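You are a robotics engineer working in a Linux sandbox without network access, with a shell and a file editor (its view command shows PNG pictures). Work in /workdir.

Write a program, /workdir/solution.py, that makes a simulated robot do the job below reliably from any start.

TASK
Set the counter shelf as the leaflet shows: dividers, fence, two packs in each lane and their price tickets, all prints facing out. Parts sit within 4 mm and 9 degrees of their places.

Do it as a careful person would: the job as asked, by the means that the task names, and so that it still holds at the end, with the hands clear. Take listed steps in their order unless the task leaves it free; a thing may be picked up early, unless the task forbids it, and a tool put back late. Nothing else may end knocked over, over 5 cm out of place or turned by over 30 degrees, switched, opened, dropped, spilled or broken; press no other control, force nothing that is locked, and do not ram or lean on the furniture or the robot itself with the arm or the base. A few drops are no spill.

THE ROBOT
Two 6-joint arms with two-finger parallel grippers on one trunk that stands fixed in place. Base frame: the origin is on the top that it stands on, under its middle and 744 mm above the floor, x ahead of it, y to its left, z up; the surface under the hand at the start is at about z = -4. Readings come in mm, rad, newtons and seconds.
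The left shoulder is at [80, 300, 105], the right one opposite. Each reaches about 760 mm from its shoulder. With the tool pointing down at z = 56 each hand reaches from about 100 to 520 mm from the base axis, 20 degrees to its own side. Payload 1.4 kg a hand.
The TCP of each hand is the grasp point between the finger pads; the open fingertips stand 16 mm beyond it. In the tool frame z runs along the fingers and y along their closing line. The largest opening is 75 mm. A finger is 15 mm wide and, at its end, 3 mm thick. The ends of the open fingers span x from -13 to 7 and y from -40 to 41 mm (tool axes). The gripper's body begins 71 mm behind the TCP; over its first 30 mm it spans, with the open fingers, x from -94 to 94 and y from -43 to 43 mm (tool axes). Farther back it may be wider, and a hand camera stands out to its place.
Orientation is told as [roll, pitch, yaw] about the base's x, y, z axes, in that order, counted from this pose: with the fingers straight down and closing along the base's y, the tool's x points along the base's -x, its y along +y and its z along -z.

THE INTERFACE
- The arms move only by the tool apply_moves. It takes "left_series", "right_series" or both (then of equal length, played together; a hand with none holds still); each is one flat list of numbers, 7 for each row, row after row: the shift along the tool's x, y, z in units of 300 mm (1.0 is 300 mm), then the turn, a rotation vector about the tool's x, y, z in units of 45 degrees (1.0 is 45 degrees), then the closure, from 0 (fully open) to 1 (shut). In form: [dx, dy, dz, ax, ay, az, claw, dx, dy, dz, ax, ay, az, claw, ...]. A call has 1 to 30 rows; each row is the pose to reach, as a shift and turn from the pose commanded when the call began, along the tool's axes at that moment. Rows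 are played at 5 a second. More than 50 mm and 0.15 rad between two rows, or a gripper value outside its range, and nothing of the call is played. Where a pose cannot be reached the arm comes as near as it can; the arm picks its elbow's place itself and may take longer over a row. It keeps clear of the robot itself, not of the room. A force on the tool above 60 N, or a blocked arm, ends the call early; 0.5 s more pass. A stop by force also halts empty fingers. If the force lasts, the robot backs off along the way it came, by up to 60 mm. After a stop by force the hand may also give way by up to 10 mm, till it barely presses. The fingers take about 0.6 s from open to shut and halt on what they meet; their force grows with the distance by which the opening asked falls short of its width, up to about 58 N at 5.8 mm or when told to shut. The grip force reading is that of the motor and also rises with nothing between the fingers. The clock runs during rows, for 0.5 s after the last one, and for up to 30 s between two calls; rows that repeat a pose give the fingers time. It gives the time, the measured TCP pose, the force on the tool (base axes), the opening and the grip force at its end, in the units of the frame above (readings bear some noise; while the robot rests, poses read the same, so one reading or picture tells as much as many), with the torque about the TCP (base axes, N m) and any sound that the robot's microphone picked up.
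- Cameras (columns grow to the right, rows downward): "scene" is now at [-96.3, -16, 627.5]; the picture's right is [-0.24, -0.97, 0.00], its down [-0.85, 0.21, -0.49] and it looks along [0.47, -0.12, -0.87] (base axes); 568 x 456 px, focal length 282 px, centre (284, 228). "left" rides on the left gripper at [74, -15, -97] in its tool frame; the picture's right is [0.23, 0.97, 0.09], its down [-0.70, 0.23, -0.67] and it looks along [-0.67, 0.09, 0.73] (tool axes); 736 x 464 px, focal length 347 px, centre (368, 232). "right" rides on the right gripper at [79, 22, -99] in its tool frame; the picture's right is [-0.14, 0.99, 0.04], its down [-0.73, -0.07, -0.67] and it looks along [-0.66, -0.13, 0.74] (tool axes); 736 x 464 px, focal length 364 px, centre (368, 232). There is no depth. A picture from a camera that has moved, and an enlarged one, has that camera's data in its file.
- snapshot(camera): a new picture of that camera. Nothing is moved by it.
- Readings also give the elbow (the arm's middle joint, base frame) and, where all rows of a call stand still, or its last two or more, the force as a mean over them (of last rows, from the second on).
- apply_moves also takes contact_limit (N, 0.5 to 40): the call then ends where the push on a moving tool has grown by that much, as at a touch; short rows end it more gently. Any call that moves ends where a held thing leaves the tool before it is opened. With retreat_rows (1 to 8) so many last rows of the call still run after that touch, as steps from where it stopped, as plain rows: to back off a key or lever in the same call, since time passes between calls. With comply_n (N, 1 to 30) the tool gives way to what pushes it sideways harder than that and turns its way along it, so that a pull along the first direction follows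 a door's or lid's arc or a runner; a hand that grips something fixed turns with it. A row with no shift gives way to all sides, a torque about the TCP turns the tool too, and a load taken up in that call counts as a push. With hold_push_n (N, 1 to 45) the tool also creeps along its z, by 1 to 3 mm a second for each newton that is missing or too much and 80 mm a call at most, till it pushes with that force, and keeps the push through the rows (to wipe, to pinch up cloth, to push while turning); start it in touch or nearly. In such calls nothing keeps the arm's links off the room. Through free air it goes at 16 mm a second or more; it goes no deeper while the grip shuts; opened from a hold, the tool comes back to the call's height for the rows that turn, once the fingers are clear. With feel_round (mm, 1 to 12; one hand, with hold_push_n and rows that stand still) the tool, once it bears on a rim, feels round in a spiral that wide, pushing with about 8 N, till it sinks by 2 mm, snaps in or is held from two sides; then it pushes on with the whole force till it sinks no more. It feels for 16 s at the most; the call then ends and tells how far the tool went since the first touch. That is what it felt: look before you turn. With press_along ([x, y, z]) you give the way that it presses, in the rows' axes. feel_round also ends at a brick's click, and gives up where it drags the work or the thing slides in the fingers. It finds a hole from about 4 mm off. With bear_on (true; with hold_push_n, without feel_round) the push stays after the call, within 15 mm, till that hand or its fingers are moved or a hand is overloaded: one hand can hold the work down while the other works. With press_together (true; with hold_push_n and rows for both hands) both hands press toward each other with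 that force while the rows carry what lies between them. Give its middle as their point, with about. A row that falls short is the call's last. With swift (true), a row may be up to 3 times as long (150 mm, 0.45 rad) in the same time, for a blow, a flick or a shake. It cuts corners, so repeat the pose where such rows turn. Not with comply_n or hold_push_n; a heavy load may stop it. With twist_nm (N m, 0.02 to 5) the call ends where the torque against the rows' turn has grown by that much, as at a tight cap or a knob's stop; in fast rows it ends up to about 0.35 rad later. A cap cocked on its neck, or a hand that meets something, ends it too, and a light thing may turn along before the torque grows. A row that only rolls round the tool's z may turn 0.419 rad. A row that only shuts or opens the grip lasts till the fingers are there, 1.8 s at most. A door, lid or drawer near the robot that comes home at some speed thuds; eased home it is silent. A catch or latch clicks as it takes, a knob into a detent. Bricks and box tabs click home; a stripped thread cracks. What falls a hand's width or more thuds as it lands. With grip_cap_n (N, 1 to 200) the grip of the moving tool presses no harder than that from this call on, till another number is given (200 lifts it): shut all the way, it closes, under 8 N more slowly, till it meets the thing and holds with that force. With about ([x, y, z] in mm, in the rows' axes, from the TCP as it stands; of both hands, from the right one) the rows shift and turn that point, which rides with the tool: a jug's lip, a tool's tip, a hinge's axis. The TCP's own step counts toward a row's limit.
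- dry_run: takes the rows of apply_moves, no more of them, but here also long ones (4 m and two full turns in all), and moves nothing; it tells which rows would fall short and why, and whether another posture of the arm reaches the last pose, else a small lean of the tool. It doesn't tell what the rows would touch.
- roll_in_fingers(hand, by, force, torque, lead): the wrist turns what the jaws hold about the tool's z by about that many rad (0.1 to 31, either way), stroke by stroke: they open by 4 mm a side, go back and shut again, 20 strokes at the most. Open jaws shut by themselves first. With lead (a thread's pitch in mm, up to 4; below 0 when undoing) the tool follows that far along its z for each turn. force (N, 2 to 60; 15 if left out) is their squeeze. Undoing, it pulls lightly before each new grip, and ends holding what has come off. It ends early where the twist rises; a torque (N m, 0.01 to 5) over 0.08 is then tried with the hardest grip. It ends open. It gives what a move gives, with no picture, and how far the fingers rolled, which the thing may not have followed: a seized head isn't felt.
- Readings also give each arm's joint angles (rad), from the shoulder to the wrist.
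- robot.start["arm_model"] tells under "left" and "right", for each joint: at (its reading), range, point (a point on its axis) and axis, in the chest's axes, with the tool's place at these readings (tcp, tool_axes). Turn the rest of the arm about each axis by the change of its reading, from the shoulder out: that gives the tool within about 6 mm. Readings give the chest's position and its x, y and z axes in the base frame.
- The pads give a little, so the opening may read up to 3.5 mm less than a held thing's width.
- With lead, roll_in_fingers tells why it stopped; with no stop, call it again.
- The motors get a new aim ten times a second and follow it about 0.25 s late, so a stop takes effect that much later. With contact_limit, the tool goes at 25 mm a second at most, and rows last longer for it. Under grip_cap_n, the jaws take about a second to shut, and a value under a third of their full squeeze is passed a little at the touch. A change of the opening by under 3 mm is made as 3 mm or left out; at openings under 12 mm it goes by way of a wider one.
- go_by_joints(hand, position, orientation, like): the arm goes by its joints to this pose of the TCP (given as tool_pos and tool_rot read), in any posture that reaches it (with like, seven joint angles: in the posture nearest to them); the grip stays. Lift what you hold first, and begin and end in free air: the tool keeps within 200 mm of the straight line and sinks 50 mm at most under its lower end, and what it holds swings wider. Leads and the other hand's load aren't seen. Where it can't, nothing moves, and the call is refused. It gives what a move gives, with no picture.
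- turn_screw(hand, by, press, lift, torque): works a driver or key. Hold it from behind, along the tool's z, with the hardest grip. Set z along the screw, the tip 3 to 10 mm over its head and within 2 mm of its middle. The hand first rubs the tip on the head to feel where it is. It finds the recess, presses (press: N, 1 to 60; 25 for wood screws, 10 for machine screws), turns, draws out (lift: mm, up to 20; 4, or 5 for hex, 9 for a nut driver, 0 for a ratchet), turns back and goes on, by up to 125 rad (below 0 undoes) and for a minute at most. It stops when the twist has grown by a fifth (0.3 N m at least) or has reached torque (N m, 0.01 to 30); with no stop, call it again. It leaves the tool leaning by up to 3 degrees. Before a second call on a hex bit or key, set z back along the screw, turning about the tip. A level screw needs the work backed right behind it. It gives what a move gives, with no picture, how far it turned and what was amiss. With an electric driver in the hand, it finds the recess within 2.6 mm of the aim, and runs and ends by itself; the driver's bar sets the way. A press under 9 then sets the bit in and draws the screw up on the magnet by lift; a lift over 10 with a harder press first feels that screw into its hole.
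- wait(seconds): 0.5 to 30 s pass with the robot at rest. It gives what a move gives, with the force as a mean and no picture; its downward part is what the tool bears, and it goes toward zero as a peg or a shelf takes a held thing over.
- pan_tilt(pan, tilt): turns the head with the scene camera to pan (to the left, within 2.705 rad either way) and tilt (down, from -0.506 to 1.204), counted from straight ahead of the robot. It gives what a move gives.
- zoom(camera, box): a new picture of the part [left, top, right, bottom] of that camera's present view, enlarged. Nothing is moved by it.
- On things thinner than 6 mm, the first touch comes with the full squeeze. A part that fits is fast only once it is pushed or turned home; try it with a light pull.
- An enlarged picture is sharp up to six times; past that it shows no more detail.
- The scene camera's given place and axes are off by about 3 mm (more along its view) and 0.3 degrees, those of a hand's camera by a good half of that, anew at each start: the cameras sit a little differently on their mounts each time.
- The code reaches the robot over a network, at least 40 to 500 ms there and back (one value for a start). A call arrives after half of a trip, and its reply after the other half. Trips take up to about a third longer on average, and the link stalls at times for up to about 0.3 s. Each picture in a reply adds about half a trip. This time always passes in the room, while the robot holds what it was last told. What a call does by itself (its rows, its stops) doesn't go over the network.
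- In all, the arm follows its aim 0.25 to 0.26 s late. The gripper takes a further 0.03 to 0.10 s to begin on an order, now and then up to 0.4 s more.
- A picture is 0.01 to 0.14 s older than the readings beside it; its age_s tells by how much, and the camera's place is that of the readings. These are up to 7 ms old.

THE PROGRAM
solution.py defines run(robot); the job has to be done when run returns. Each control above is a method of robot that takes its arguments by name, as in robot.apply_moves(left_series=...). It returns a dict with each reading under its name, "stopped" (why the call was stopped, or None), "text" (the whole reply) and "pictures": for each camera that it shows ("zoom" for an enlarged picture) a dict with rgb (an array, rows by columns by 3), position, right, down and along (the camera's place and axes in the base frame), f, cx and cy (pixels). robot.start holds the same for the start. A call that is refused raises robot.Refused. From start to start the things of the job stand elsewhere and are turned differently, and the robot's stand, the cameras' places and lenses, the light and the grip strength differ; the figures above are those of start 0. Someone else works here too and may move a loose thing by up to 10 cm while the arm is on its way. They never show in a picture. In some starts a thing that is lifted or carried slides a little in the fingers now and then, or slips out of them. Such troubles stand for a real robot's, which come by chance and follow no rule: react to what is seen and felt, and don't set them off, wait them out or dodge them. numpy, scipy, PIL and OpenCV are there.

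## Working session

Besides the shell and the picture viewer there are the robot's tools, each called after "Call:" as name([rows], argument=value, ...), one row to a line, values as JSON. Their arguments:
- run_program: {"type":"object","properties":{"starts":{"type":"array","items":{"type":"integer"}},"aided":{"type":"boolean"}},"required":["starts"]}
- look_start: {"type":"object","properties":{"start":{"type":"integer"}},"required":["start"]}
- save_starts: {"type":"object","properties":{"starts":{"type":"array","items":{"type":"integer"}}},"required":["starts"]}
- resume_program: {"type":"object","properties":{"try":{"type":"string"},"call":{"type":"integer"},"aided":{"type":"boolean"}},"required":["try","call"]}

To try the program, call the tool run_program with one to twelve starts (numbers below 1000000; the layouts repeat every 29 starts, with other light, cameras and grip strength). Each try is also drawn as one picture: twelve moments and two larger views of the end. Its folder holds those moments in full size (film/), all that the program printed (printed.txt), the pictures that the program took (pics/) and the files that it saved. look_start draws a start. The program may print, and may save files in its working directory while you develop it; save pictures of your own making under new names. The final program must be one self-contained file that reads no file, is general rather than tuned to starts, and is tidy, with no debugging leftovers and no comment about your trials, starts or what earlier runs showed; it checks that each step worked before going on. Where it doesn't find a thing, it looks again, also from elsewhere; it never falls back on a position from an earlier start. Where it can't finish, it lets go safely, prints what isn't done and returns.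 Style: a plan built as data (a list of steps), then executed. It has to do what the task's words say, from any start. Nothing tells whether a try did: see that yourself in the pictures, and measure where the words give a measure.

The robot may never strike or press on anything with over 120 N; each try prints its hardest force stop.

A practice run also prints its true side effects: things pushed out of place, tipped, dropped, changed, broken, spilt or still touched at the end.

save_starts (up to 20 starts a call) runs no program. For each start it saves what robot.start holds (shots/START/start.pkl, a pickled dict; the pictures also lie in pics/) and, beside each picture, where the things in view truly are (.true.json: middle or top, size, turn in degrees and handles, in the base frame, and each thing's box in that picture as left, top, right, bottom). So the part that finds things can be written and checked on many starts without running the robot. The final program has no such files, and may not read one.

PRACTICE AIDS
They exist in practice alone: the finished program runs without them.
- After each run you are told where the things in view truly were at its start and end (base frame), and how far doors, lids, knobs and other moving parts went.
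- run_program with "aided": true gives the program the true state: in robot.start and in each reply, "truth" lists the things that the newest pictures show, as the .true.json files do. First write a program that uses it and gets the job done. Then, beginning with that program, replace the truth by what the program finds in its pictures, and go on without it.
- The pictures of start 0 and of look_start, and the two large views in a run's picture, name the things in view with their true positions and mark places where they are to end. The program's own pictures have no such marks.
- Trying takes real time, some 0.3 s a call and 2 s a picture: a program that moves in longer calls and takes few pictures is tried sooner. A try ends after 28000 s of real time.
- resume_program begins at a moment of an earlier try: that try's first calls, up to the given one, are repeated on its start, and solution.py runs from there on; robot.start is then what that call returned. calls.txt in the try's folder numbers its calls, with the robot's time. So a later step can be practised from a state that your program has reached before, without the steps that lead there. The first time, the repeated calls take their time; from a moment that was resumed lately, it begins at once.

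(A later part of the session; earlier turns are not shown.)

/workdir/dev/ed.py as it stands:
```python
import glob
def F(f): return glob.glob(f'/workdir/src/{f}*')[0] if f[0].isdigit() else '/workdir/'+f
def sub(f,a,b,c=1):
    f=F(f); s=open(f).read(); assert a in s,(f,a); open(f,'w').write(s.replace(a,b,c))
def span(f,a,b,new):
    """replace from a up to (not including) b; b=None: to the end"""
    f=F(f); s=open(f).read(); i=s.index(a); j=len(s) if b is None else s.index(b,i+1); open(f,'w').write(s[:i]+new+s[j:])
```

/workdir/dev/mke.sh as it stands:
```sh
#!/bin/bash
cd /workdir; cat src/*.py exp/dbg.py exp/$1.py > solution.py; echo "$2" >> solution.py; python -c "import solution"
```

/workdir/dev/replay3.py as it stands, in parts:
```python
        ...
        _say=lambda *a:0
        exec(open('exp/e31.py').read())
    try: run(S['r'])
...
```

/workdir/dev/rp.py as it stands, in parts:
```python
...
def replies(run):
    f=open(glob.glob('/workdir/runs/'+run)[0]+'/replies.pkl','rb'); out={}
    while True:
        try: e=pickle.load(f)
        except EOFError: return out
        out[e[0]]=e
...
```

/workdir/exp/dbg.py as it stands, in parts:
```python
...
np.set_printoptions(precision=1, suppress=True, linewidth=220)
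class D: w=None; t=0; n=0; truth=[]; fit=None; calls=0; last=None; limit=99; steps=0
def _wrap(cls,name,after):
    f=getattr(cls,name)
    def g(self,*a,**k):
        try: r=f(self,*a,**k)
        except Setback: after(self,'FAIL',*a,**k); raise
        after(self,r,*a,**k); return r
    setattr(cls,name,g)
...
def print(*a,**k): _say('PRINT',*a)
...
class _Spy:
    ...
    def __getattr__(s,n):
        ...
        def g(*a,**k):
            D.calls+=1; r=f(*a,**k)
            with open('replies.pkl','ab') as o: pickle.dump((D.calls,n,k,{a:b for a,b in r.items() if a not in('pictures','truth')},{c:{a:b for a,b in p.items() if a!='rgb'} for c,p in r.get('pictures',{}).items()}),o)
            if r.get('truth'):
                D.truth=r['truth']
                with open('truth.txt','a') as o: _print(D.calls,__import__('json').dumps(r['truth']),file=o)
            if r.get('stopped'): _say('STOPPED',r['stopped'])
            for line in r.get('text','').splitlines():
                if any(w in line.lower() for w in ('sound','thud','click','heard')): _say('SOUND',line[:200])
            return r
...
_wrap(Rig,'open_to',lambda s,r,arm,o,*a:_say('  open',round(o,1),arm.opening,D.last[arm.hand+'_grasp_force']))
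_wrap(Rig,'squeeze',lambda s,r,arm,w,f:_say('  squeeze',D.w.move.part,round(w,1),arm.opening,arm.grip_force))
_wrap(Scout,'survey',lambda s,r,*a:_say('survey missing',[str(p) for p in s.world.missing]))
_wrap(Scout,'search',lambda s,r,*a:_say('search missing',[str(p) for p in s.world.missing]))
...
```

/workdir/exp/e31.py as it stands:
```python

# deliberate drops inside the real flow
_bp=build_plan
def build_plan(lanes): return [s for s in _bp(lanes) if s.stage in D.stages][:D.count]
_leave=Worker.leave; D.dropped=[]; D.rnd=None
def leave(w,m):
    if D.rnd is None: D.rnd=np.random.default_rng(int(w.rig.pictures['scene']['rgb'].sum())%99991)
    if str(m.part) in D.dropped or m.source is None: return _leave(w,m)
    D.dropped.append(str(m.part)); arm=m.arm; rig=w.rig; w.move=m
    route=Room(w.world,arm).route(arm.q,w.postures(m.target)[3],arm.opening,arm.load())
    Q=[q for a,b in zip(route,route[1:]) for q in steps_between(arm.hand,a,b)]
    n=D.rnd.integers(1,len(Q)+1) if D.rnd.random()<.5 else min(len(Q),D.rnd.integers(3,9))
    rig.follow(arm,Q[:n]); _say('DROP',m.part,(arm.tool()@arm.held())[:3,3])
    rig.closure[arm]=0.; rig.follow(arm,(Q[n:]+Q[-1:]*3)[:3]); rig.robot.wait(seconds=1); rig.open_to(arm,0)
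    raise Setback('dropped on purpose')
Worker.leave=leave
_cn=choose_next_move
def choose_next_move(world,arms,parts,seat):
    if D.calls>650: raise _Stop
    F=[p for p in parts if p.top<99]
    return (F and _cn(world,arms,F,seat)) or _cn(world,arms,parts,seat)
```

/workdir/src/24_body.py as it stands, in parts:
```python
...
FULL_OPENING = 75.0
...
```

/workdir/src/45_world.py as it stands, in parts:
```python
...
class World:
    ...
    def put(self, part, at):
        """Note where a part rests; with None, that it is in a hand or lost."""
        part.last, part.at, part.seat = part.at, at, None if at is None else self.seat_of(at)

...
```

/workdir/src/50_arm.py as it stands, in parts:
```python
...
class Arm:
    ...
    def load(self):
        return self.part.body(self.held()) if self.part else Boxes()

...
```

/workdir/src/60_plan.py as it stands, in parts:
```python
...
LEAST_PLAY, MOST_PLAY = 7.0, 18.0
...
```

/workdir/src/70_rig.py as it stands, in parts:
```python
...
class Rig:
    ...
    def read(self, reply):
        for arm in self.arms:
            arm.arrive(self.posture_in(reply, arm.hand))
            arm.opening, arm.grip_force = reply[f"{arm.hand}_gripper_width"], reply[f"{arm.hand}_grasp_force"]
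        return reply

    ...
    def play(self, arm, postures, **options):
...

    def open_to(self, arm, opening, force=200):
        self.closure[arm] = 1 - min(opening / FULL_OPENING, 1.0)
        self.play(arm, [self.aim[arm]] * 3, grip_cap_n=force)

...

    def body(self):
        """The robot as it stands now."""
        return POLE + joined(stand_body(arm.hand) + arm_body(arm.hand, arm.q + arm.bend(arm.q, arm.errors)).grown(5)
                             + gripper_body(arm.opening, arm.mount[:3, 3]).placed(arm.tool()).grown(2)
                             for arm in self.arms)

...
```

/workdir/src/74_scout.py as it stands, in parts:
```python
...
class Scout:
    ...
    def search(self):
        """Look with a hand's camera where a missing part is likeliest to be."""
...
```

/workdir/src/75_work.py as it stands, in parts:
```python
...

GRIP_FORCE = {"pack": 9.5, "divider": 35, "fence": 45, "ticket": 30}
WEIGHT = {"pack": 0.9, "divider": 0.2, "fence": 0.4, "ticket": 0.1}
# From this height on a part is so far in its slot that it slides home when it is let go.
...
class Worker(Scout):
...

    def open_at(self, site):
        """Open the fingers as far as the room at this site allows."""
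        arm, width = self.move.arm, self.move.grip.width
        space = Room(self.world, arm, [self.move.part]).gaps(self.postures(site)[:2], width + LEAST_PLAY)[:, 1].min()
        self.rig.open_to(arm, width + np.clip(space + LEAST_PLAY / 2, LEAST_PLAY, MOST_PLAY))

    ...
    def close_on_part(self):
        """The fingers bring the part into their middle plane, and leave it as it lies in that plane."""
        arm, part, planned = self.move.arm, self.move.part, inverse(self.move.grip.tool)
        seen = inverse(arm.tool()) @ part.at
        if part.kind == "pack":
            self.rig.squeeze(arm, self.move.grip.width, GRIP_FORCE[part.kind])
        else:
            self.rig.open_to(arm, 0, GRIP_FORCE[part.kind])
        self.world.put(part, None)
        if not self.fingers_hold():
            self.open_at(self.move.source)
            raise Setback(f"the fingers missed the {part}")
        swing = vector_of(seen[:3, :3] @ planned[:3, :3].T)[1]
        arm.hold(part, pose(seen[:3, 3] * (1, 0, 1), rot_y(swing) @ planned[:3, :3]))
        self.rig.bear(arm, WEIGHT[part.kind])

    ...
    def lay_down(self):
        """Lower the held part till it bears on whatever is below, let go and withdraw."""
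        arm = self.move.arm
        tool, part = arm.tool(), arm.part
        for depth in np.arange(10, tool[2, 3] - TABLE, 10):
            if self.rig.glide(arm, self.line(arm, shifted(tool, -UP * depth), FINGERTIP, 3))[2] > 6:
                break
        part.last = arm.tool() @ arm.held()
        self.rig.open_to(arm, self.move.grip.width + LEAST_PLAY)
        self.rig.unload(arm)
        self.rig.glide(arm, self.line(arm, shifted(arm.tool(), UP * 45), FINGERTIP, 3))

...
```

```bash
cd /workdir; for d in runs/041_*; do echo == $d; grep TRY $d/log.txt | awk '{$1="";$2="";$3="";$5="";print}' | cut -c1-150; done
```

```text
== runs/041_start32
   red  53.1 7 8.2 15 51.7/7.2(3.8) 51.5/7.5 50.7/8.0 50.9/5.9 50.4/8.0 50.2/8.1 49.8/8.2 49.6/8.6 50.0/6.7 49.6/8.4
   orange  38.7 7 10 3 37.8/10.2(2.0) 38.2/6.9 37.2/11.2 37.6/6.9 37.0/11.0 37.0/11.2 37.0/11.2 37.0/10.7 37.0/11.9 37.0/10.8
   orange  53.1 2.5 8.2 3 52.6/9.1(1.4) 52.2/9.7 52.1/9.9 52.1/9.2 52.1/8.3 52.1/8.9 52.1/8.1 52.1/9.3 52.1/9.1 52.1/8.6
== runs/041_start49
   red  51.9 18 8.2 3 49.9/8.0(2.5) 50.3/5.7 50.3/5.5 49.9/8.1 50.3/6.4 49.5/8.2 49.5/8.6 48.8/5.6 48.4/9.3 48.4/8.3
   orange  37.8 7 8.0 3 35.9/5.5(2.1) 35.1/9.7 35.5/9.6 35.1/10.3 35.1/9.6 35.1/9.3 35.1/9.6 35.1/9.5 35.1/9.8 35.1/9.1
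   red  51.9 7 8.2 15 50.3/8.5(3.8) 49.9/8.2 49.9/6.8 49.9/5.6 49.9/5.2 49.5/8.5 49.5/5.9 49.1/8.8 48.8/9.3 48.8/7.6
== runs/041_start52
   red  51.3 7 8.0 3 50.9/5.9(2.0) 50.5/7.7 50.9/6.7 50.2/8.7 50.2/7.1 50.2/6.2 50.2/6.2 49.8/7.7 50.2/7.2 50.2/6.4
   orange  51.3 7 8.2 15 50.5/7.4(4.2) 50.5/6.5 50.5/6.3 50.5/6.5 50.5/5.8 50.5/6.4 50.2/7.5 49.8/7.5 49.8/6.2 49.8/6.0
   red  37.4 7 10 3 36.5/7.5(2.0) 36.5/6.8 36.5/5.9 33.8/9.2!
   orange  51.3 2.5 8.2 3 50.9/6.8(1.5) 50.2/9.9 50.2/9.7 50.2/9.3 50.2/9.4 50.2/9.8 50.2/10.0 50.2/9.7 50.2/9.8 50.2/10.3
== runs/041_start61
   orange  38.8 2.5 8.2 3 37.8/7.7(1.5) 37.5/9.1 37.2/9.0 37.2/8.4 37.2/8.9 37.2/8.9 37.2/8.9 36.9/9.1 36.9/10.4 36.9/9.1
   red  53.2 18 8.2 3 51.6/5.8(2.5) 51.3/6.4 51.3/5.5 48.6/7.3!
== runs/041_start78
   red  51.8 7 8.2 15 50.8/9.2(4.0) 51.2/6.8 50.8/9.2 50.8/9.7 51.2/6.4 50.5/10.7 51.2/6.9 51.2/5.1 50.8/8.7 51.2/5.5
   red  51.8 7 10 3 50.8/9.0(2.1) 51.2/5.8 50.8/8.6 50.8/9.8 51.2/6.2 50.5/12.3 50.8/7.3 50.5/12.3 50.8/7.5 50.5/9.4
   orange  37.8 2.5 8.2 3 37.0/11.2(1.9) 37.3/6.7 37.0/11.7 37.0/11.8 37.0/10.0 36.6/10.2 36.6/10.1 36.6/12.1 36.6/9.4 37.0/9.1
== runs/041_start81
   red  51.2 2.5 8.2 3 51.5/7.5(1.4) 51.1/12.6 51.5/8.0 51.5/7.3 51.1/11.9 51.5/7.3 51.5/9.3 51.5/7.4 51.1/10.9 51.5/7.4
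   orange  51.2 18 8.2 3 51.5/8.0(3.0) 51.1/12.5 51.5/8.0 51.1/12.2 51.5/8.4 51.1/12.3 51.5/7.6 51.5/6.4 51.1/12.1 51.5/7.2
   red  37.3 7 8.0 3 37.8/7.1(1.8) 37.5/10.3 37.5/11.4 37.5/12.1 37.5/11.1 37.5/11.8 37.5/11.7 37.5/11.5 37.5/7.7 37.5/10.6
   orange  51.2 7 8.2 15 51.5/7.9(3.8) 51.5/10.5 51.1/10.7 51.1/10.4 51.5/7.9 51.5/7.7 51.1/10.6 51.1/11.3 51.1/11.5 51.5/8.3
```

```bash
cd /workdir && PYTHONPATH=dev python - <<'E'
from ed import *
span('70','    def open_to(','    def body(','''    def open_to(self, arm, opening, force):
        self.closure[arm] = 1 - min(opening / FULL_OPENING, 1.0)
        self.play(arm, [self.aim[arm]] * 3, grip_cap_n=force)

''')
span('75','GRIP_FORCE =','WEIGHT =','''# The red and the orange packs are light cartons that dent easily. Below 8 N the fingers close unevenly.
GRIP_FORCE = {"red pack": 8.2, "orange pack": 8.2, "pack": 12, "divider": 35, "fence": 45, "ticket": 30}
''')
sub('75','''    def open_at(self, site):''','''    def open_to(self, opening):
        part = self.move.part
        self.rig.open_to(self.move.arm, opening, GRIP_FORCE.get(str(part), GRIP_FORCE[part.kind]))

    def open_at(self, site):''')
sub('75','self.rig.open_to(arm, width + np','self.open_to(width + np')
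span('75','''        if part.kind == "pack":
            self.rig.squeeze''','        self.world.put(part, None)','''        if part.kind == "pack":
            self.open_to(self.move.grip.width + 3)  # from close by, the fingers meet the carton softly
        self.open_to(0)
''')
sub('75','self.rig.open_to(arm, self.move.grip.width + LEAST_PLAY)','self.open_to(self.move.grip.width + LEAST_PLAY)')
span('exp/dbg.py',"_wrap(Rig,'squeeze'","_wrap(Scout,'survey'","")
sub('exp/e31.py',"rig.open_to(arm,0)","w.open_to(0)")
sub('exp/dbg.py',"D.calls+=1; r=f(*a,**k)","D.calls+=1; D.real+=n!='dry_run'\n            if D.real==D.most: raise _Stop\n            r=f(*a,**k)")
sub('exp/dbg.py',"limit=99;","limit=99; real=0; most=1500;")
E
python - <<'E'
import pickle,glob,collections
for run in sorted(glob.glob('/workdir/runs/037_*')):
    f=open(run+'/replies.pkl','rb'); C=collections.Counter()
    while True:
        try: c,n,k,r,p=pickle.load(f)
        except EOFError: break
        C[n]+=1
    print(run[14:],dict(C))
E
rm -rf runs/039_*/pics runs/039_*/f*.jpg; cat src/45_world.py
```

```text
037_start31 {'go_by_joints': 4, 'apply_moves': 391, 'zoom': 216, 'snapshot': 252, 'dry_run': 588}
037_start32 {'go_by_joints': 4, 'apply_moves': 989, 'zoom': 1086, 'snapshot': 585, 'dry_run': 830}
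037_start38 {'go_by_joints': 2, 'apply_moves': 315, 'zoom': 183, 'snapshot': 200, 'dry_run': 370}
037_start39 {'go_by_joints': 4, 'apply_moves': 349, 'zoom': 199, 'snapshot': 226, 'dry_run': 1090}
037_start45 {'go_by_joints': 2, 'apply_moves': 356, 'zoom': 203, 'snapshot': 225, 'dry_run': 337}
037_start49 {'go_by_joints': 2, 'apply_moves': 320, 'zoom': 184, 'snapshot': 204, 'dry_run': 609}
037_start50 {'go_by_joints': 4, 'apply_moves': 409, 'zoom': 225, 'snapshot': 263, 'dry_run': 792}
037_start51 {'go_by_joints': 4, 'apply_moves': 510, 'zoom': 261, 'snapshot': 310, 'dry_run': 577}
037_start52 {'go_by_joints': 2, 'apply_moves': 794, 'zoom': 672, 'snapshot': 495, 'dry_run': 566}
037_start54 {'go_by_joints': 2, 'apply_moves': 465, 'zoom': 245, 'snapshot': 286, 'dry_run': 268}
037_start55 {'go_by_joints': 2, 'apply_moves': 415, 'zoom': 228, 'snapshot': 258, 'dry_run': 466}
037_start56 {'go_by_joints': 2, 'apply_moves': 404, 'zoom': 226, 'snapshot': 251, 'dry_run': 415}


# ---------------------------------------------------------------------------
# What is known of the table
# ---------------------------------------------------------------------------

# The least merit of a find, and between which distances from the shelf it is looked for.
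SOUGHT = {"pack": (0.6, 0, 700), "sign": (0.25, 320, 800), "fence": (0.45, 0, 500), "divider": (0.55, 0, 480),
          "ticket": (0.55, 0, 500)}
CLUTTER_CELLS, CLUTTER_HEIGHT, RACK_LENGTH = 10, 45.0, 130.0


class World:
    def __init__(self):
        self.shelf, self.leaflet, self.sign, self.lanes = Thing("shelf"), Thing("leaflet"), Thing("sign"), None
        self.parts = [Thing("divider") for _ in range(3)] + [Thing("fence")]
        self.parts += [Thing(kind, colour) for kind in ("pack", "pack", "ticket") for colour in COLOURS]
        self.walls = self.clutter = Boxes()
        self.bare, self.taken, self.racks = (np.zeros(GRID.shape[:2], bool) for _ in range(3))

    @property
    def known(self):
        return [thing for thing in (self.shelf, self.leaflet, self.sign, *self.parts) if thing.at is not None]

    @property
    def missing(self):
        return [part for part in self.parts if part.at is None]

    @property
    def loose(self):
        return [part for part in self.parts if part.at is not None and part.seat is None]

    @property
    def loose_plates(self):
        return [part for part in self.loose if part.kind != "pack"]

    def scenery(self, things):
        """The edges of these things as one shape, with all known things to hide them."""
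        rows, count = [], 0
        for thing in things:
            rows.append(thing.shape.placed_rows(thing.at, thing.scale))
            rows[-1][:, 12] += count * (rows[-1][:, 12] >= 0)
            count += len(thing.shape.body)
        return Shape(bodies(things) + bodies(self.known, things), np.vstack(rows))

    def balance(self, view):
        """Set the view's white by the table."""
        points = level(TABLE, 10)[10:32, 25:80].reshape(-1, 3)
        view.balance(points[view.sees(points, bodies(self.parts))])
        return view

    def move_shelf(self, at):
        self.shelf.at = at
        for part in self.parts:
            if part.seat is not None:
                part.at = at @ part.seat

    def seat_of(self, at):
        """This pose in the shelf's frame, or None if it lies outside the shelf."""
        seat = inverse(self.shelf.at) @ at
        return seat if np.all(np.abs(seat[:2, 3]) < self.shelf.half[:2]) else None

    def put(self, part, at):
        """Note where a part rests; with None, that it is in a hand or lost."""
        part.last, part.at, part.seat = part.at, at, None if at is None else self.seat_of(at)

    def lose(self, part):
        """Note that a part is not where it was thought to be."""
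        part.not_at.append(part.at)
        self.put(part, None)

    def free_poses(self, part, rest, shunned):
        """Poses in which the part can rest so on bare table, each with the space that is left round it."""
        half = np.abs(rest) @ part.half
        free = ndimage.binary_closing(self.bare, iterations=2) & ~self.taken
        free &= ~shadow(bodies(self.known, [part]) + self.clutter + shunned, TABLE)
        space = CELL * ndimage.distance_transform_edt(free)
        spots, out = GRID[::8, ::8][space[::8, ::8] > 10], []
        outline = np.array([(x, y, 0) for x in np.linspace(-1, 1, 9) for y in (-1, 1)]) * half
        for turn in map(rot_z, np.arange(12) * math.pi / 6):
            cells = (spots[:, None] + (outline @ turn.T)[:, :2] - GRID[0, 0]) / CELL
            left = ndimage.map_coordinates(space, cells.transpose(2, 0, 1), order=0).min(axis=1)
            good, left, chosen = spots[left > 10], left[left > 10], set()
            stretch = [np.abs(np.linalg.norm(good - base[:2], axis=1) - 300) for base in ARM_BASE.values()]
            for awkward in (*stretch, np.maximum(*stretch)):
                order = np.argsort(awkward / 100 + 25 / left)
                chosen.update(order[apart(good[order], 60, 8)])
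            out += [(pose((*good[k], TABLE + half[2]), turn @ rest), left[k]) for k in chosen]
        return out

    def take_in_fixtures(self, view, overview):
        """Find the shelf, the leaflet and the walls, as far as they are not known."""
        if not self.lanes:
            fit = find_shelf(view, self.shelf)
            if fit:
                self.move_shelf(fit.at)
                for thing in (self.shelf, *self.parts):
                    thing.scale = fit.scale
        if self.shelf.at is not None and not self.lanes:
            leaflet, self.lanes = find_leaflet(view, overview, self.shelf)
            if leaflet:
                self.leaflet = leaflet
                self.walls = find_walls(overview, leaflet, bodies(self.known))

    def take_in_parts(self, view):
        """Find in this view what is missing, and note which way the parts face and where the table is bare."""
        wanted, distance = self.missing, np.linalg.norm(GRID - self.shelf.at[:2, 3], axis=-1)
        for kind, (least, near, far) in SOUGHT.items():
            region = ~shadow(self.walls, TABLE) & (distance >= near) & (distance < far)
            self.seek(view, kind, least, region)
            fellows = [plate for plate in self.loose_plates if plate.kind == kind]
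            self.seek(view, kind, least, shadow(bodies(fellows).grown(90), TABLE) if fellows else region)
        self.note_facing(view, wanted)
        self.note_table(view)

    def take_in_fallen(self, part, at):
        """Note a part that was found with any face up."""
        if at[2, 2] < -0.7:
            at = at @ HEADSTAND
        if np.linalg.norm(lean_of(at)) < 0.08:
            at = pose(at[:3, 3], rot_of(lean_of(at)) @ at[:3, :3])
        self.put(part, at)
        self.taken &= self.racks | ~shadow(part.body().grown(30), TABLE)
        self.note_clutter()

    def seek(self, view, kind, least, region):
        wanted = [each for each in (self.sign, *self.parts) if each.kind == kind and each.at is None]
        foot = TABLE + RACK_FLOOR * self.shelf.scale * (kind != "pack")
        finds = [(*find, colour) for colour, thing in {each.colour: each for each in wanted}.items()
                 for find in find_parts(view, thing, foot, self.known, region)]
        for merit, hue, at, colour in sorted(finds, key=lambda find: -find[0]):
            thing = next((each for each in wanted if each.colour == colour and each.at is None), None)
            if thing and merit - 0.25 * self.doubts(thing, at) > least and self.could_be(thing, at, hue):
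                for plate in self.loose_plates if kind == "pack" else ():
                    if plate.body().clearance(thing.body(at), 9)[0] < 1:
                        plate.at = plate.hue = None
                thing.at, thing.hue, thing.front = at, hue, 0.0

    def doubts(self, thing, at):
        """How much speaks against a find: that it was wrong before, or that it isn't in the rack of its kind."""
        strays = any(plate.kind == thing.kind and gap(plate.at, at)[0] > RACK_LENGTH for plate in self.loose_plates)
        return strays + sum(gap(wrong, at)[0] < 10 for wrong in thing.not_at)

    def could_be(self, thing, at, hue):
        """Whether there is room for the thing here, and its hue goes with those of its kind."""
        for other in self.parts:
            if thing.colour and other.kind == thing.kind and other.hue is not None:
                order = np.sign(COLOURS.index(thing.colour) - COLOURS.index(other.colour))
                if order * (hue - other.hue) < 6 if order else abs(hue - other.hue) > 9:
                    return False
        others = bodies(self.known, self.loose_plates if thing.kind == "pack" else ())
        return thing.body(at).clearance(others + self.walls, 9)[0] > (4 if thing.kind == "divider" else -4)

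    def note_facing(self, view, parts):
        for part in parts:
            if part.kind in PRINTED_BANDS and part.at is not None:
                blockers = bodies(self.known, [part])
                part.top += Face(view, part, blockers).top_evidence()
                if part.top < 0:
                    self.put(part, part.at @ HEADSTAND)
                    part.top, part.front = -part.top, 0.0
                part.front += Face(view, part, blockers).front_evidence()
                if part.front < 0:
                    self.put(part, part.at @ HALF_TURN)
                    part.front = -part.front

    def note_table(self, view):
        points = level(TABLE + 10)
        hidden = shadow(bodies(self.known).grown(6) + view.blockers, TABLE + 10, view.eye)
        seen = view.shows(points) & ~hidden & ~shadow(self.walls.grown(25), TABLE) & (GRID[..., 0] > 40)
        seen &= np.linalg.norm(GRID - view.eye[:2], axis=-1) < 1.6 * view.eye[2]
        _, saturation, brightness = view.tint(points)
        self.taken |= seen & ndimage.binary_opening((saturation > 0.3) | (brightness < 0.3))
        self.bare |= seen & (saturation < 0.2) & (ndimage.morphological_gradient(brightness, 2) < 0.1)
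        self.bare |= shadow(bodies(part for part in self.parts if part.kind == "pack").grown(8), TABLE)
        self.racks |= shadow(bodies(self.loose_plates).grown(60), TABLE)
        self.note_clutter()

    def note_clutter(self):
        """Stand boxes wherever something unknown is on the table."""
        tiles = [mask.reshape(-1, CLUTTER_CELLS, mask.shape[1] // CLUTTER_CELLS, CLUTTER_CELLS).mean(axis=(1, 3))
                 for mask in (self.taken, self.racks)]
        side = CELL * CLUTTER_CELLS
        self.clutter = joined(boxes([(x, x + side), (y, y + side), (TABLE, TABLE + height)]) for (x, y), height in zip(
            GRID[::CLUTTER_CELLS, ::CLUTTER_CELLS][tiles[0] > 0.1],
            np.where(tiles[1] > 0, RACK_TOP * self.shelf.scale, CLUTTER_HEIGHT)[tiles[0] > 0.1]))
```

```bash
cd /workdir && cat > dev/give.py <<'E'
import glob,re,collections,sys
import numpy as np
R=[]
for run in sorted(sum((glob.glob('/workdir/runs/'+a) for a in sys.argv[1:]),[])):
    L=open(run+'/log.txt').read().splitlines(); col=None; est=0
    for l in L:
        w=l.split()
        if len(w)>4 and w[2]=='open': est=max(est,float(w[3])-18)
    o=e=None; rel=False
    for l in L:
        w=l.split()
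        if len(w)>4 and w[2]=='MOVE': col=w[3] if w[4]=='pack' and "'shelf'" in l else None; o=e=None; rel=False
        m=re.search(r'ERR \[(.*?)\]',l)
        if col and len(w)>4:
            if w[2]=='open' and float(w[3])==0: o=float(w[4])
            elif w[2]=='hold' and m: e=list(map(float,m[1].split()))
            elif w[2]=='open' and o and e: rel=True
            elif rel and w[2]=='refit' and m:
                s=re.search(r'\[([^\[]*?)\] ERR',l); rel=False
                if o>43: R.append((est-o,*e,*map(float,m[1].split()),float(re.search(r' s(\d\.\d+)/',l)[1])))
R=np.array(R)
for a,b in zip([-2,0,.5,1,1.5,2.5],[0,.5,1,1.5,2.5,9]):
    s=R[(R[:,0]>=a)&(R[:,0]<b)]
    if len(s): print(a,b,len(s),'held mean',s[:,1:4].mean(0).round(1),'sd',s[:,1:4].std(0).round(1),'| after',s[:,4:7].mean(0).round(1),s[:,4:7].std(0).round(1),'support',s[:,7].mean().round(2))
E
python dev/give.py '03[127]_*' '038_*'; sed -n 1,200p src/20_shapes.py; sed -n 95,140p src/22_things.py
```

```text
-2 0 53 held mean [ 0.   0.1 -0.3] sd [0.5 0.8 0.6] | after [ 0.   0.  -0.2] [0.4 0.7 0.3] support 0.83
0 0.5 81 held mean [-0.   0.2 -0.3] sd [0.5 0.9 1.3] | after [-0.  -0.  -0.1] [0.5 0.6 0.2] support 0.84
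0.5 1 48 held mean [-0.   0.1 -0.4] sd [0.6 0.9 0.7] | after [-0.   0.  -0.3] [0.5 0.8 0.2] support 0.84
1 1.5 44 held mean [-0.   0.6 -0.5] sd [0.6 1.5 0.6] | after [ 0.1  0.2 -0.2] [0.6 1.4 0.3] support 0.81
1.5 2.5 11 held mean [ 0.1  1.6 -1.2] sd [0.8 1.9 1.7] | after [-0.1  0.7 -0.2] [0.8 2.2 0.1] support 0.71
2.5 9 13 held mean [ 1.   1.4 -0.6] sd [1.  1.4 1.1] | after [ 1.   0.5 -0.2] [1.4 0.9 0.2] support 0.6


# ---------------------------------------------------------------------------
# Boxes and shapes
# ---------------------------------------------------------------------------

SIGNS = np.array([(a, b, c) for a in (-1, 1) for b in (-1, 1) for c in (-1, 1)], float)
# By how many pixels a picture may misplace one point of an edge, and an edge as a whole; by how many mm a shape may.
POINT_NOISE, EDGE_NOISE, SHAPE_NOISE = 0.55, 0.4, 0.3


class Boxes:
    """Oriented boxes: their centres, their axes (as columns) and their half sizes."""

    def __init__(self, centres=(), axes=(), halves=()):
        self.centres, self.halves = np.reshape(centres, (-1, 3)), np.reshape(halves, (-1, 3))
        self.axes = np.reshape(axes, (-1, 3, 3))

    def __len__(self):
        return len(self.centres)

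    def __getitem__(self, which):
        return Boxes(self.centres[which], self.axes[which], self.halves[which])

    def __add__(self, other):
        return joined([self, other])

    def placed(self, at, scale=1.0):
        """The boxes at a pose, or at each pose of a stack in turn."""
        at = np.reshape(at, (-1, 1, 4, 4))
        centres = (at[..., :3, :3] @ (self.centres * scale)[..., None])[..., 0] + at[..., :3, 3]
        return Boxes(centres, at[..., :3, :3] @ self.axes, np.tile(self.halves * scale, (len(at), 1)))

    def grown(self, by):
        return Boxes(self.centres, self.axes, self.halves + by)

    def corners(self):
        return self.centres[:, None] + np.einsum("nij,nkj->nki", self.axes, SIGNS * self.halves[:, None])

    def hide(self, eye, points):
        """Whether the line of sight from the eye to each point passes through each box."""
        start = np.einsum("ni,nij->jn", eye - self.centres, self.axes)
        enter, leave = 0.0, 1.0
        for k in range(3):
            rate = 1 / ((points - eye) @ self.axes[:, :, k].T + 1e-9)
            middle, half = -start[k] * rate, self.halves[:, k] * np.abs(rate)
            enter, leave = np.maximum(enter, middle - half), np.minimum(leave, middle + half)
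        return enter < leave

    def clearance(self, other, enough):
        """How far each box is from the nearest of the others, up to `enough`; below 0 it overlaps."""
        spans = [np.einsum("nij,nj->ni", np.abs(each.axes), each.halves) for each in (self, other)]
        near = True
        for k in range(3):
            near &= (np.abs(self.centres[:, k, None] - other.centres[:, k])
                     < spans[0][:, k, None] + spans[1][:, k] + enough)
        mine, theirs = np.nonzero(near)
        a, b = self.axes[mine].transpose(0, 2, 1), other.axes[theirs].transpose(0, 2, 1)
        ways = np.concatenate([a, b, unit(np.cross(a[:, :, None], b[:, None]).reshape(-1, 9, 3) + 1e-6)], axis=1)
        apart_by = (np.abs(ways @ (self.centres[mine] - other.centres[theirs])[..., None])
                    - np.abs(ways @ self.axes[mine]) @ self.halves[mine][..., None]
                    - np.abs(ways @ other.axes[theirs]) @ other.halves[theirs][..., None])
        out = np.full(len(self), float(enough))
        np.minimum.at(out, mine, apart_by.max(axis=(1, 2), initial=-1e9))
        return out


def joined(sets):
    sets = [Boxes(), *sets]
    return Boxes(*(np.concatenate([getattr(each, name) for each in sets]) for name in ("centres", "axes", "halves")))


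def boxes(*spans):
    """Boxes from their ranges in x, y and z."""
    spans = np.array(spans, float)
    return Boxes(spans.mean(axis=2), [np.eye(3)] * len(spans), np.ptp(spans, axis=2) / 2)


class Shape:
    """A body of boxes, and points along the edges that show in a picture.

    Each row has the point, the edge's direction, the direction in which the picture is brighter (zero if
    unknown), the normal of a face that must be in sight (or zero), the number of a box that does not hide it,
    whether that face is round and shows an edge only where it turns away, and the point's weight in a fit.
    """

    def __init__(self, body=Boxes(), rows=np.zeros((0, 15)), spacing=2.5, faint=False):
        self.body, self.rows, self.spacing, self.faint = body, rows, spacing, faint

    def edge(self, a, b, bright=(0, 0, 0), facing=(0, 0, 0), within=-1, contour=False):
        a, b = np.array(a, float), np.array(b, float)
        count = min(max(2, round(np.linalg.norm(b - a) / self.spacing)), 48)
        shares = (np.arange(count)[:, None] + 0.5) / count
        rest = [*unit(b - a), *bright, *facing, within, contour, 1 / (POINT_NOISE ** 2 + count * EDGE_NOISE ** 2)]
        self.rows = np.vstack([self.rows, np.hstack([a + shares * (b - a), np.tile(rest, (count, 1))])])

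    def lines(self, scale):
        """The points and directions of the sharp edges."""
        return self.rows[self.rows[:, 13] == 0, :6] * np.repeat([scale, 1], 3)

    def placed_rows(self, at, scale):
        rows = self.rows.copy()
        rows[:, :3] = apply(at, rows[:, :3] * scale)
        rows[:, 3:12] = (rows[:, 3:12].reshape(-1, 3) @ at[:3, :3].T).reshape(-1, 9)
        return rows

    def in_sight(self, view, at, scale=1.0, blockers=Boxes(), border=3):
        """The rows that this view shows, in the world's frame."""
        rows = self.placed_rows(at, scale)
        sight = unit(view.eye - rows[:, :3])
        along = np.einsum("ij,ij->i", sight, rows[:, 3:6])
        facing = np.einsum("ij,ij->i", unit(sight - along[:, None] * rows[:, 3:6]), rows[:, 9:12])
        turned = np.where(rows[:, 13], np.abs(facing) < 0.16, facing >= 0.15 * rows[:, 9:12].any(axis=1))
        rows = rows[turned & (np.abs(along) < 0.97) & view.shows(rows[:, :3], border)]
        own = self.body.placed(at, scale).grown(-0.05).hide(view.eye, rows[:, :3])
        rows = rows[~(own & (rows[:, 12:13] != np.arange(len(self.body)))).any(axis=1)]
        return rows[view.sees(rows[:, :3], blockers, border)]
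            shape.edge(a, b, facing=(0, corner[1], 0), within=0)
        for point, normal in zip(arc, normals) if corner[1] < 0 else ():
            shape.edge(point, point * (1, -1, 1), facing=normal, within=0, contour=True)
    return shape


class Thing:
    """A thing and what is known of it."""

    def __init__(self, kind, colour=None, at=None, scale=1.0):
        self.kind, self.colour, self.at, self.scale = kind, colour, at, scale
        self.paint = colour or ("green" if kind in ("fence", "sign", "shelf") else "white")
        self.hue, self.failed_grips, self.not_at = None, [], []
        self.front, self.top = 0.0, math.inf  # how sure it is which side is its front, and which its top
        self.last = None  # where it was before it got lost
        self.seat = None  # its pose in the shelf's frame, once it is in there
        self.likenesses = (np.eye(4), HALF_TURN) if kind in ("divider", "fence") else (np.eye(4),)
        if kind in ("shelf", "leaflet"):
            self.shape = shelf_shape() if kind == "shelf" else leaflet_shape()
        else:
            self.shape = box_shape(PLATE_SIZE.get(kind) or (52, 38, PACK_HEIGHT[colour]), 8.5 * (kind == "divider"))
        if kind == "fence":
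            for side, (z, bright) in itertools.product((-1, 1), FENCE_STRIPE):
                self.shape.edge((-134, 1.85 * side, z), (134, 1.85 * side, z), (0, 0, bright), (0, side, 0))

    def __str__(self):
        return f"{self.colour} {self.kind}" if self.colour in COLOURS else self.kind

    @property
    def half(self):
        return self.shape.body.halves[0] * self.scale

    def body(self, at=None):
        return self.shape.body.placed(self.at if at is None else at, self.scale)


def bodies(things, but=()):
    return joined(thing.body() for thing in things if thing.at is not None and thing not in but)
```

```bash
cd /workdir && ls && wc -l src/*.py && ls runs | tail -20 && cat dev/mkd.sh
```

```text
dev
exp
pics
runs
shots
solution.py
src
start0
v
    12 src/00_head.py
   149 src/10_kin.py
   117 src/20_shapes.py
   132 src/22_things.py
    58 src/24_body.py
   263 src/30_vision.py
   212 src/40_survey.py
   121 src/42_fallen.py
   186 src/45_world.py
   140 src/50_arm.py
   312 src/60_plan.py
   161 src/70_rig.py
   272 src/74_scout.py
   231 src/75_work.py
   135 src/80_job.py
  2501 total
037_start55
037_start56
038_start32
038_start49
038_start51
038_start52
039_start32
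039_start49
039_start51
039_start52
040_start32
040_start49
040_start51
040_start52
041_start32
041_start49
041_start52
041_start61
041_start78
041_start81
#!/bin/bash
cd /workdir; cat src/*.py exp/dbg.py > solution.py; echo "D.limit=${1:-99}" >> solution.py; python -c "import solution"
```

```bash
cd /workdir && cat src/00_head.py src/20_shapes.py src/22_things.py
```

```text
"""Set up the counter shelf as its leaflet shows: dividers, fence, packs and price tickets."""

import itertools
import math
from contextlib import suppress
from dataclasses import dataclass
from functools import cache, cached_property

import cv2
import numpy as np
from scipy import ndimage
from scipy.spatial.transform import Rotation


# ---------------------------------------------------------------------------
# Boxes and shapes
# ---------------------------------------------------------------------------

SIGNS = np.array([(a, b, c) for a in (-1, 1) for b in (-1, 1) for c in (-1, 1)], float)
# By how many pixels a picture may misplace one point of an edge, and an edge as a whole; by how many mm a shape may.
POINT_NOISE, EDGE_NOISE, SHAPE_NOISE = 0.55, 0.4, 0.3


class Boxes:
    """Oriented boxes: their centres, their axes (as columns) and their half sizes."""

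    def __init__(self, centres=(), axes=(), halves=()):
        self.centres, self.halves = np.reshape(centres, (-1, 3)), np.reshape(halves, (-1, 3))
        self.axes = np.reshape(axes, (-1, 3, 3))

    def __len__(self):
        return len(self.centres)

    def __getitem__(self, which):
        return Boxes(self.centres[which], self.axes[which], self.halves[which])

    def __add__(self, other):
        return joined([self, other])

    def placed(self, at, scale=1.0):
        """The boxes at a pose, or at each pose of a stack in turn."""
        at = np.reshape(at, (-1, 1, 4, 4))
        centres = (at[..., :3, :3] @ (self.centres * scale)[..., None])[..., 0] + at[..., :3, 3]
        return Boxes(centres, at[..., :3, :3] @ self.axes, np.tile(self.halves * scale, (len(at), 1)))

    def grown(self, by):
        return Boxes(self.centres, self.axes, self.halves + by)

    def corners(self):
        return self.centres[:, None] + np.einsum("nij,nkj->nki", self.axes, SIGNS * self.halves[:, None])

    def hide(self, eye, points):
        """Whether the line of sight from the eye to each point passes through each box."""
        start = np.einsum("ni,nij->jn", eye - self.centres, self.axes)
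        enter, leave = 0.0, 1.0
        for k in range(3):
            rate = 1 / ((points - eye) @ self.axes[:, :, k].T + 1e-9)
            middle, half = -start[k] * rate, self.halves[:, k] * np.abs(rate)
            enter, leave = np.maximum(enter, middle - half), np.minimum(leave, middle + half)
        return enter < leave

    def clearance(self, other, enough):
        """How far each box is from the nearest of the others, up to `enough`; below 0 it overlaps."""
        spans = [np.einsum("nij,nj->ni", np.abs(each.axes), each.halves) for each in (self, other)]
        near = True
        for k in range(3):
            near &= (np.abs(self.centres[:, k, None] - other.centres[:, k])
                     < spans[0][:, k, None] + spans[1][:, k] + enough)
        mine, theirs = np.nonzero(near)
        a, b = self.axes[mine].transpose(0, 2, 1), other.axes[theirs].transpose(0, 2, 1)
        ways = np.concatenate([a, b, unit(np.cross(a[:, :, None], b[:, None]).reshape(-1, 9, 3) + 1e-6)], axis=1)
        apart_by = (np.abs(ways @ (self.centres[mine] - other.centres[theirs])[..., None])
                    - np.abs(ways @ self.axes[mine]) @ self.halves[mine][..., None]
                    - np.abs(ways @ other.axes[theirs]) @ other.halves[theirs][..., None])
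        out = np.full(len(self), float(enough))
        np.minimum.at(out, mine, apart_by.max(axis=(1, 2), initial=-1e9))
        return out


def joined(sets):
    sets = [Boxes(), *sets]
    return Boxes(*(np.concatenate([getattr(each, name) for each in sets]) for name in ("centres", "axes", "halves")))


def boxes(*spans):
    """Boxes from their ranges in x, y and z."""
    spans = np.array(spans, float)
    return Boxes(spans.mean(axis=2), [np.eye(3)] * len(spans), np.ptp(spans, axis=2) / 2)


class Shape:
    """A body of boxes, and points along the edges that show in a picture.

    Each row has the point, the edge's direction, the direction in which the picture is brighter (zero if
    unknown), the normal of a face that must be in sight (or zero), the number of a box that does not hide it,
    whether that face is round and shows an edge only where it turns away, and the point's weight in a fit.
    """

    def __init__(self, body=Boxes(), rows=np.zeros((0, 15)), spacing=2.5, faint=False):
        self.body, self.rows, self.spacing, self.faint = body, rows, spacing, faint

    def edge(self, a, b, bright=(0, 0, 0), facing=(0, 0, 0), within=-1, contour=False):
        a, b = np.array(a, float), np.array(b, float)
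        count = min(max(2, round(np.linalg.norm(b - a) / self.spacing)), 48)
        shares = (np.arange(count)[:, None] + 0.5) / count
        rest = [*unit(b - a), *bright, *facing, within, contour, 1 / (POINT_NOISE ** 2 + count * EDGE_NOISE ** 2)]
        self.rows = np.vstack([self.rows, np.hstack([a + shares * (b - a), np.tile(rest, (count, 1))])])

    def lines(self, scale):
        """The points and directions of the sharp edges."""
        return self.rows[self.rows[:, 13] == 0, :6] * np.repeat([scale, 1], 3)

    def placed_rows(self, at, scale):
        rows = self.rows.copy()
        rows[:, :3] = apply(at, rows[:, :3] * scale)
        rows[:, 3:12] = (rows[:, 3:12].reshape(-1, 3) @ at[:3, :3].T).reshape(-1, 9)
        return rows

    def in_sight(self, view, at, scale=1.0, blockers=Boxes(), border=3):
        """The rows that this view shows, in the world's frame."""
        rows = self.placed_rows(at, scale)
        sight = unit(view.eye - rows[:, :3])
        along = np.einsum("ij,ij->i", sight, rows[:, 3:6])
        facing = np.einsum("ij,ij->i", unit(sight - along[:, None] * rows[:, 3:6]), rows[:, 9:12])
        turned = np.where(rows[:, 13], np.abs(facing) < 0.16, facing >= 0.15 * rows[:, 9:12].any(axis=1))
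        rows = rows[turned & (np.abs(along) < 0.97) & view.shows(rows[:, :3], border)]
        own = self.body.placed(at, scale).grown(-0.05).hide(view.eye, rows[:, :3])
        rows = rows[~(own & (rows[:, 12:13] != np.arange(len(self.body)))).any(axis=1)]
        return rows[view.sees(rows[:, :3], blockers, border)]


# ---------------------------------------------------------------------------
# The things of the job
# ---------------------------------------------------------------------------
# Sizes are in mm at scale 1. Seen from its front, a thing's x runs to the right, y away
# and z up. A part's origin is its middle; the shelf's and the leaflet's lie on the table.

COLOURS = ("red", "orange", "yellow", "blue")
PACK_HEIGHT = {"red": 78, "orange": 90, "yellow": 94, "blue": 86}
PLATE_SIZE = {"divider": (84, 4, 46), "fence": (270, 4, 34), "ticket": (46, 4, 34), "sign": (124.5, 3, 112)}
LANE_PITCH, SHELF_FLOOR, SEAT_LEVEL, SHELF_TOP, RACK_FLOOR, RACK_TOP = 68.0, 15.0, 16.0, 128.0, 6.0, 19.0
DIVIDER_Y, FENCE_Y, TICKET_Y, BACK_ROW_Y, FRONT_ROW_Y = 21.4, -28.6, -59.1, 43.5, 0.5
FENCE_STRIPE = ((10.1, 1), (14.4, -1))
LEAFLET_LEAN, LEAFLET_FOOT = math.radians(30), 4.5
# The turns in which a box rests on a face.
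UPRIGHT, UPSIDE_DOWN = np.eye(3), np.diag([-1.0, 1.0, -1.0])
LYING = [turn(side * math.pi / 2).round() for turn in (rot_x, rot_y) for side in (-1, 1)]
RESTS = [UPRIGHT, *LYING, UPSIDE_DOWN]
HALF_TURN, HEADSTAND = pose(rotation=rot_z(math.pi)), pose(rotation=UPSIDE_DOWN)


def rest_of(at):
    return max(RESTS, key=lambda rest: rest[2] @ at[2, :3])


def lean_of(at):
    """The turn that would lay the uppermost face of a box in this pose level."""
    return np.cross(at[:3, :3] @ rest_of(at)[2], UP)


def shelf_shape():
    shape = Shape(boxes([(-142.8, 142.8), (-69, 69), (3, SHELF_FLOOR)],
                        [(-139.5, 139.5), (65, 68.7), (SHELF_FLOOR, SHELF_TOP)]), spacing=3.5)

    def slot(x, y, half, top):
        shape.body += boxes([(x - half - 4.2, x + half + 4.2), (y - 6.6, y + 6.6), (SHELF_FLOOR, top)])
        own = len(shape.body) - 1
        for out, z, bright, lean, within in ((4.2, top, -1, 0, -1), (1.75, top, 1, 0, own), (0, top - 3.2, 1, 1, own)):
            a, b = half + out, 2.4 + out
            for side in (-1, 1):
                shape.edge((x - a, y + side * b, z), (x + a, y + side * b, z), (0, side * bright, lean),
                           (0, -0.8 * side * lean, 0.6 * lean), within)
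                shape.edge((x + side * a, y - b, z), (x + side * a, y + b, z), (side * bright, 0, lean),
                           (-0.8 * side * lean, 0, 0.6 * lean), within)

    slot(0, FENCE_Y, 135.8, 28.1)
    for lane in range(4):
        slot((lane - 1.5) * LANE_PITCH, TICKET_Y, 23.6, 25.1)
    shape.edge((-142.8, -69, SHELF_FLOOR), (142.8, -69, SHELF_FLOOR), (0, 1, 0), (0, -1, 0))
    for y in (65, 68.7):
        for z in (104.4, SHELF_TOP):
            shape.edge((-139.5, y, z), (139.5, y, z))
    for side in (-1, 1):
        shape.edge((-142.8, side * 69, 3), (142.8, side * 69, 3))
        for z in (3, SHELF_FLOOR):
            shape.edge((side * 142.8, -69, z), (side * 142.8, 69, z))
        for y in (65, 68.7):
            shape.edge((side * 139.5, y, 75), (side * 139.5, y, SHELF_TOP))
        shape.body += boxes([(side * 134, side * 138), (-21.9, 65), (SHELF_FLOOR, 50)])
        shape.body += boxes([(-2, 2), (0, 84), (-25, 0)]).placed(pose((side * 136, -21.9, 50), rot_x(0.28)))
        for x, bright in ((134, side), (138, -side)):
            shape.edge((side * x, -21.9, 50), (side * x, 65, 75), (bright, 0, 0))
            shape.edge((side * x, -21.9, 28), (side * x, -21.9, 50))
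    for x in (-LANE_PITCH, 0, LANE_PITCH):
        shape.body += boxes([(x - 4.5, x + 4.5), (56, 65), (SHELF_FLOOR, 43)],
                            [(x - 4.5, x + 4.5), (-21, -11), (SHELF_FLOOR, 28)])
    return shape


def leaflet_shape():
    shape = Shape(boxes([(-210, 210), (0.5, 3), (0, 300)]), spacing=6.0)
    for x in (-210, 210):
        shape.edge((x, 0, 0), (x, 0, 300))
    for x in (-201, -100.5, 0, 100.5, 201):
        shape.edge((x, 0, 7), (x, 0, 269.5))
    for half, z in ((210, 0), (201, 138.5), (201, 269.5), (210, 300)):
        shape.edge((-half, 0, z), (half, 0, z))
    return shape


def box_shape(size, rounding=0.0):
    """A box; one whose upper corners are rounded is white, and its top is brighter than what lies beside it."""
    half = np.array(size) / 2 - 0.15
    shape = Shape(Boxes((0, 0, 0), np.eye(3), half), faint=rounding > 0)
    for corner in SIGNS * half:
        for k in np.flatnonzero((corner < 0) & (half > rounding * (corner[2] > 0))):
            way, end = np.eye(3)[k], corner * (1 - 2 * np.eye(3)[k])
            bright = (0, -np.sign(corner[1]) * (rounding > 0 and k == 0 and corner[2] > 0), 0)
            shape.edge(corner + way * rounding * (corner[2] > 0), end - way * rounding * (end[2] > 0), bright)
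    for corner in SIGNS[1::2] if rounding else ():
        normals = corner * [(math.cos(angle), 0, math.sin(angle)) for angle in np.radians((9, 27, 45, 63, 81))]
        arc = corner * (half - (rounding, 0, rounding)) + rounding * normals
        for a, b in zip(arc, arc[1:]):
            shape.edge(a, b, facing=(0, corner[1], 0), within=0)
        for point, normal in zip(arc, normals) if corner[1] < 0 else ():
            shape.edge(point, point * (1, -1, 1), facing=normal, within=0, contour=True)
    return shape


class Thing:
    """A thing and what is known of it."""

    def __init__(self, kind, colour=None, at=None, scale=1.0):
        self.kind, self.colour, self.at, self.scale = kind, colour, at, scale
        self.paint = colour or ("green" if kind in ("fence", "sign", "shelf") else "white")
        self.hue, self.failed_grips, self.not_at = None, [], []
        self.front, self.top = 0.0, math.inf  # how sure it is which side is its front, and which its top
        self.last = None  # where it was before it got lost
        self.seat = None  # its pose in the shelf's frame, once it is in there
        self.likenesses = (np.eye(4), HALF_TURN) if kind in ("divider", "fence") else (np.eye(4),)
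        if kind in ("shelf", "leaflet"):
            self.shape = shelf_shape() if kind == "shelf" else leaflet_shape()
        else:
            self.shape = box_shape(PLATE_SIZE.get(kind) or (52, 38, PACK_HEIGHT[colour]), 8.5 * (kind == "divider"))
        if kind == "fence":
            for side, (z, bright) in itertools.product((-1, 1), FENCE_STRIPE):
                self.shape.edge((-134, 1.85 * side, z), (134, 1.85 * side, z), (0, 0, bright), (0, side, 0))

    def __str__(self):
        return f"{self.colour} {self.kind}" if self.colour in COLOURS else self.kind

    @property
    def half(self):
        return self.shape.body.halves[0] * self.scale

    def body(self, at=None):
        return self.shape.body.placed(self.at if at is None else at, self.scale)


def bodies(things, but=()):
    return joined(thing.body() for thing in things if thing.at is not None and thing not in but)
```

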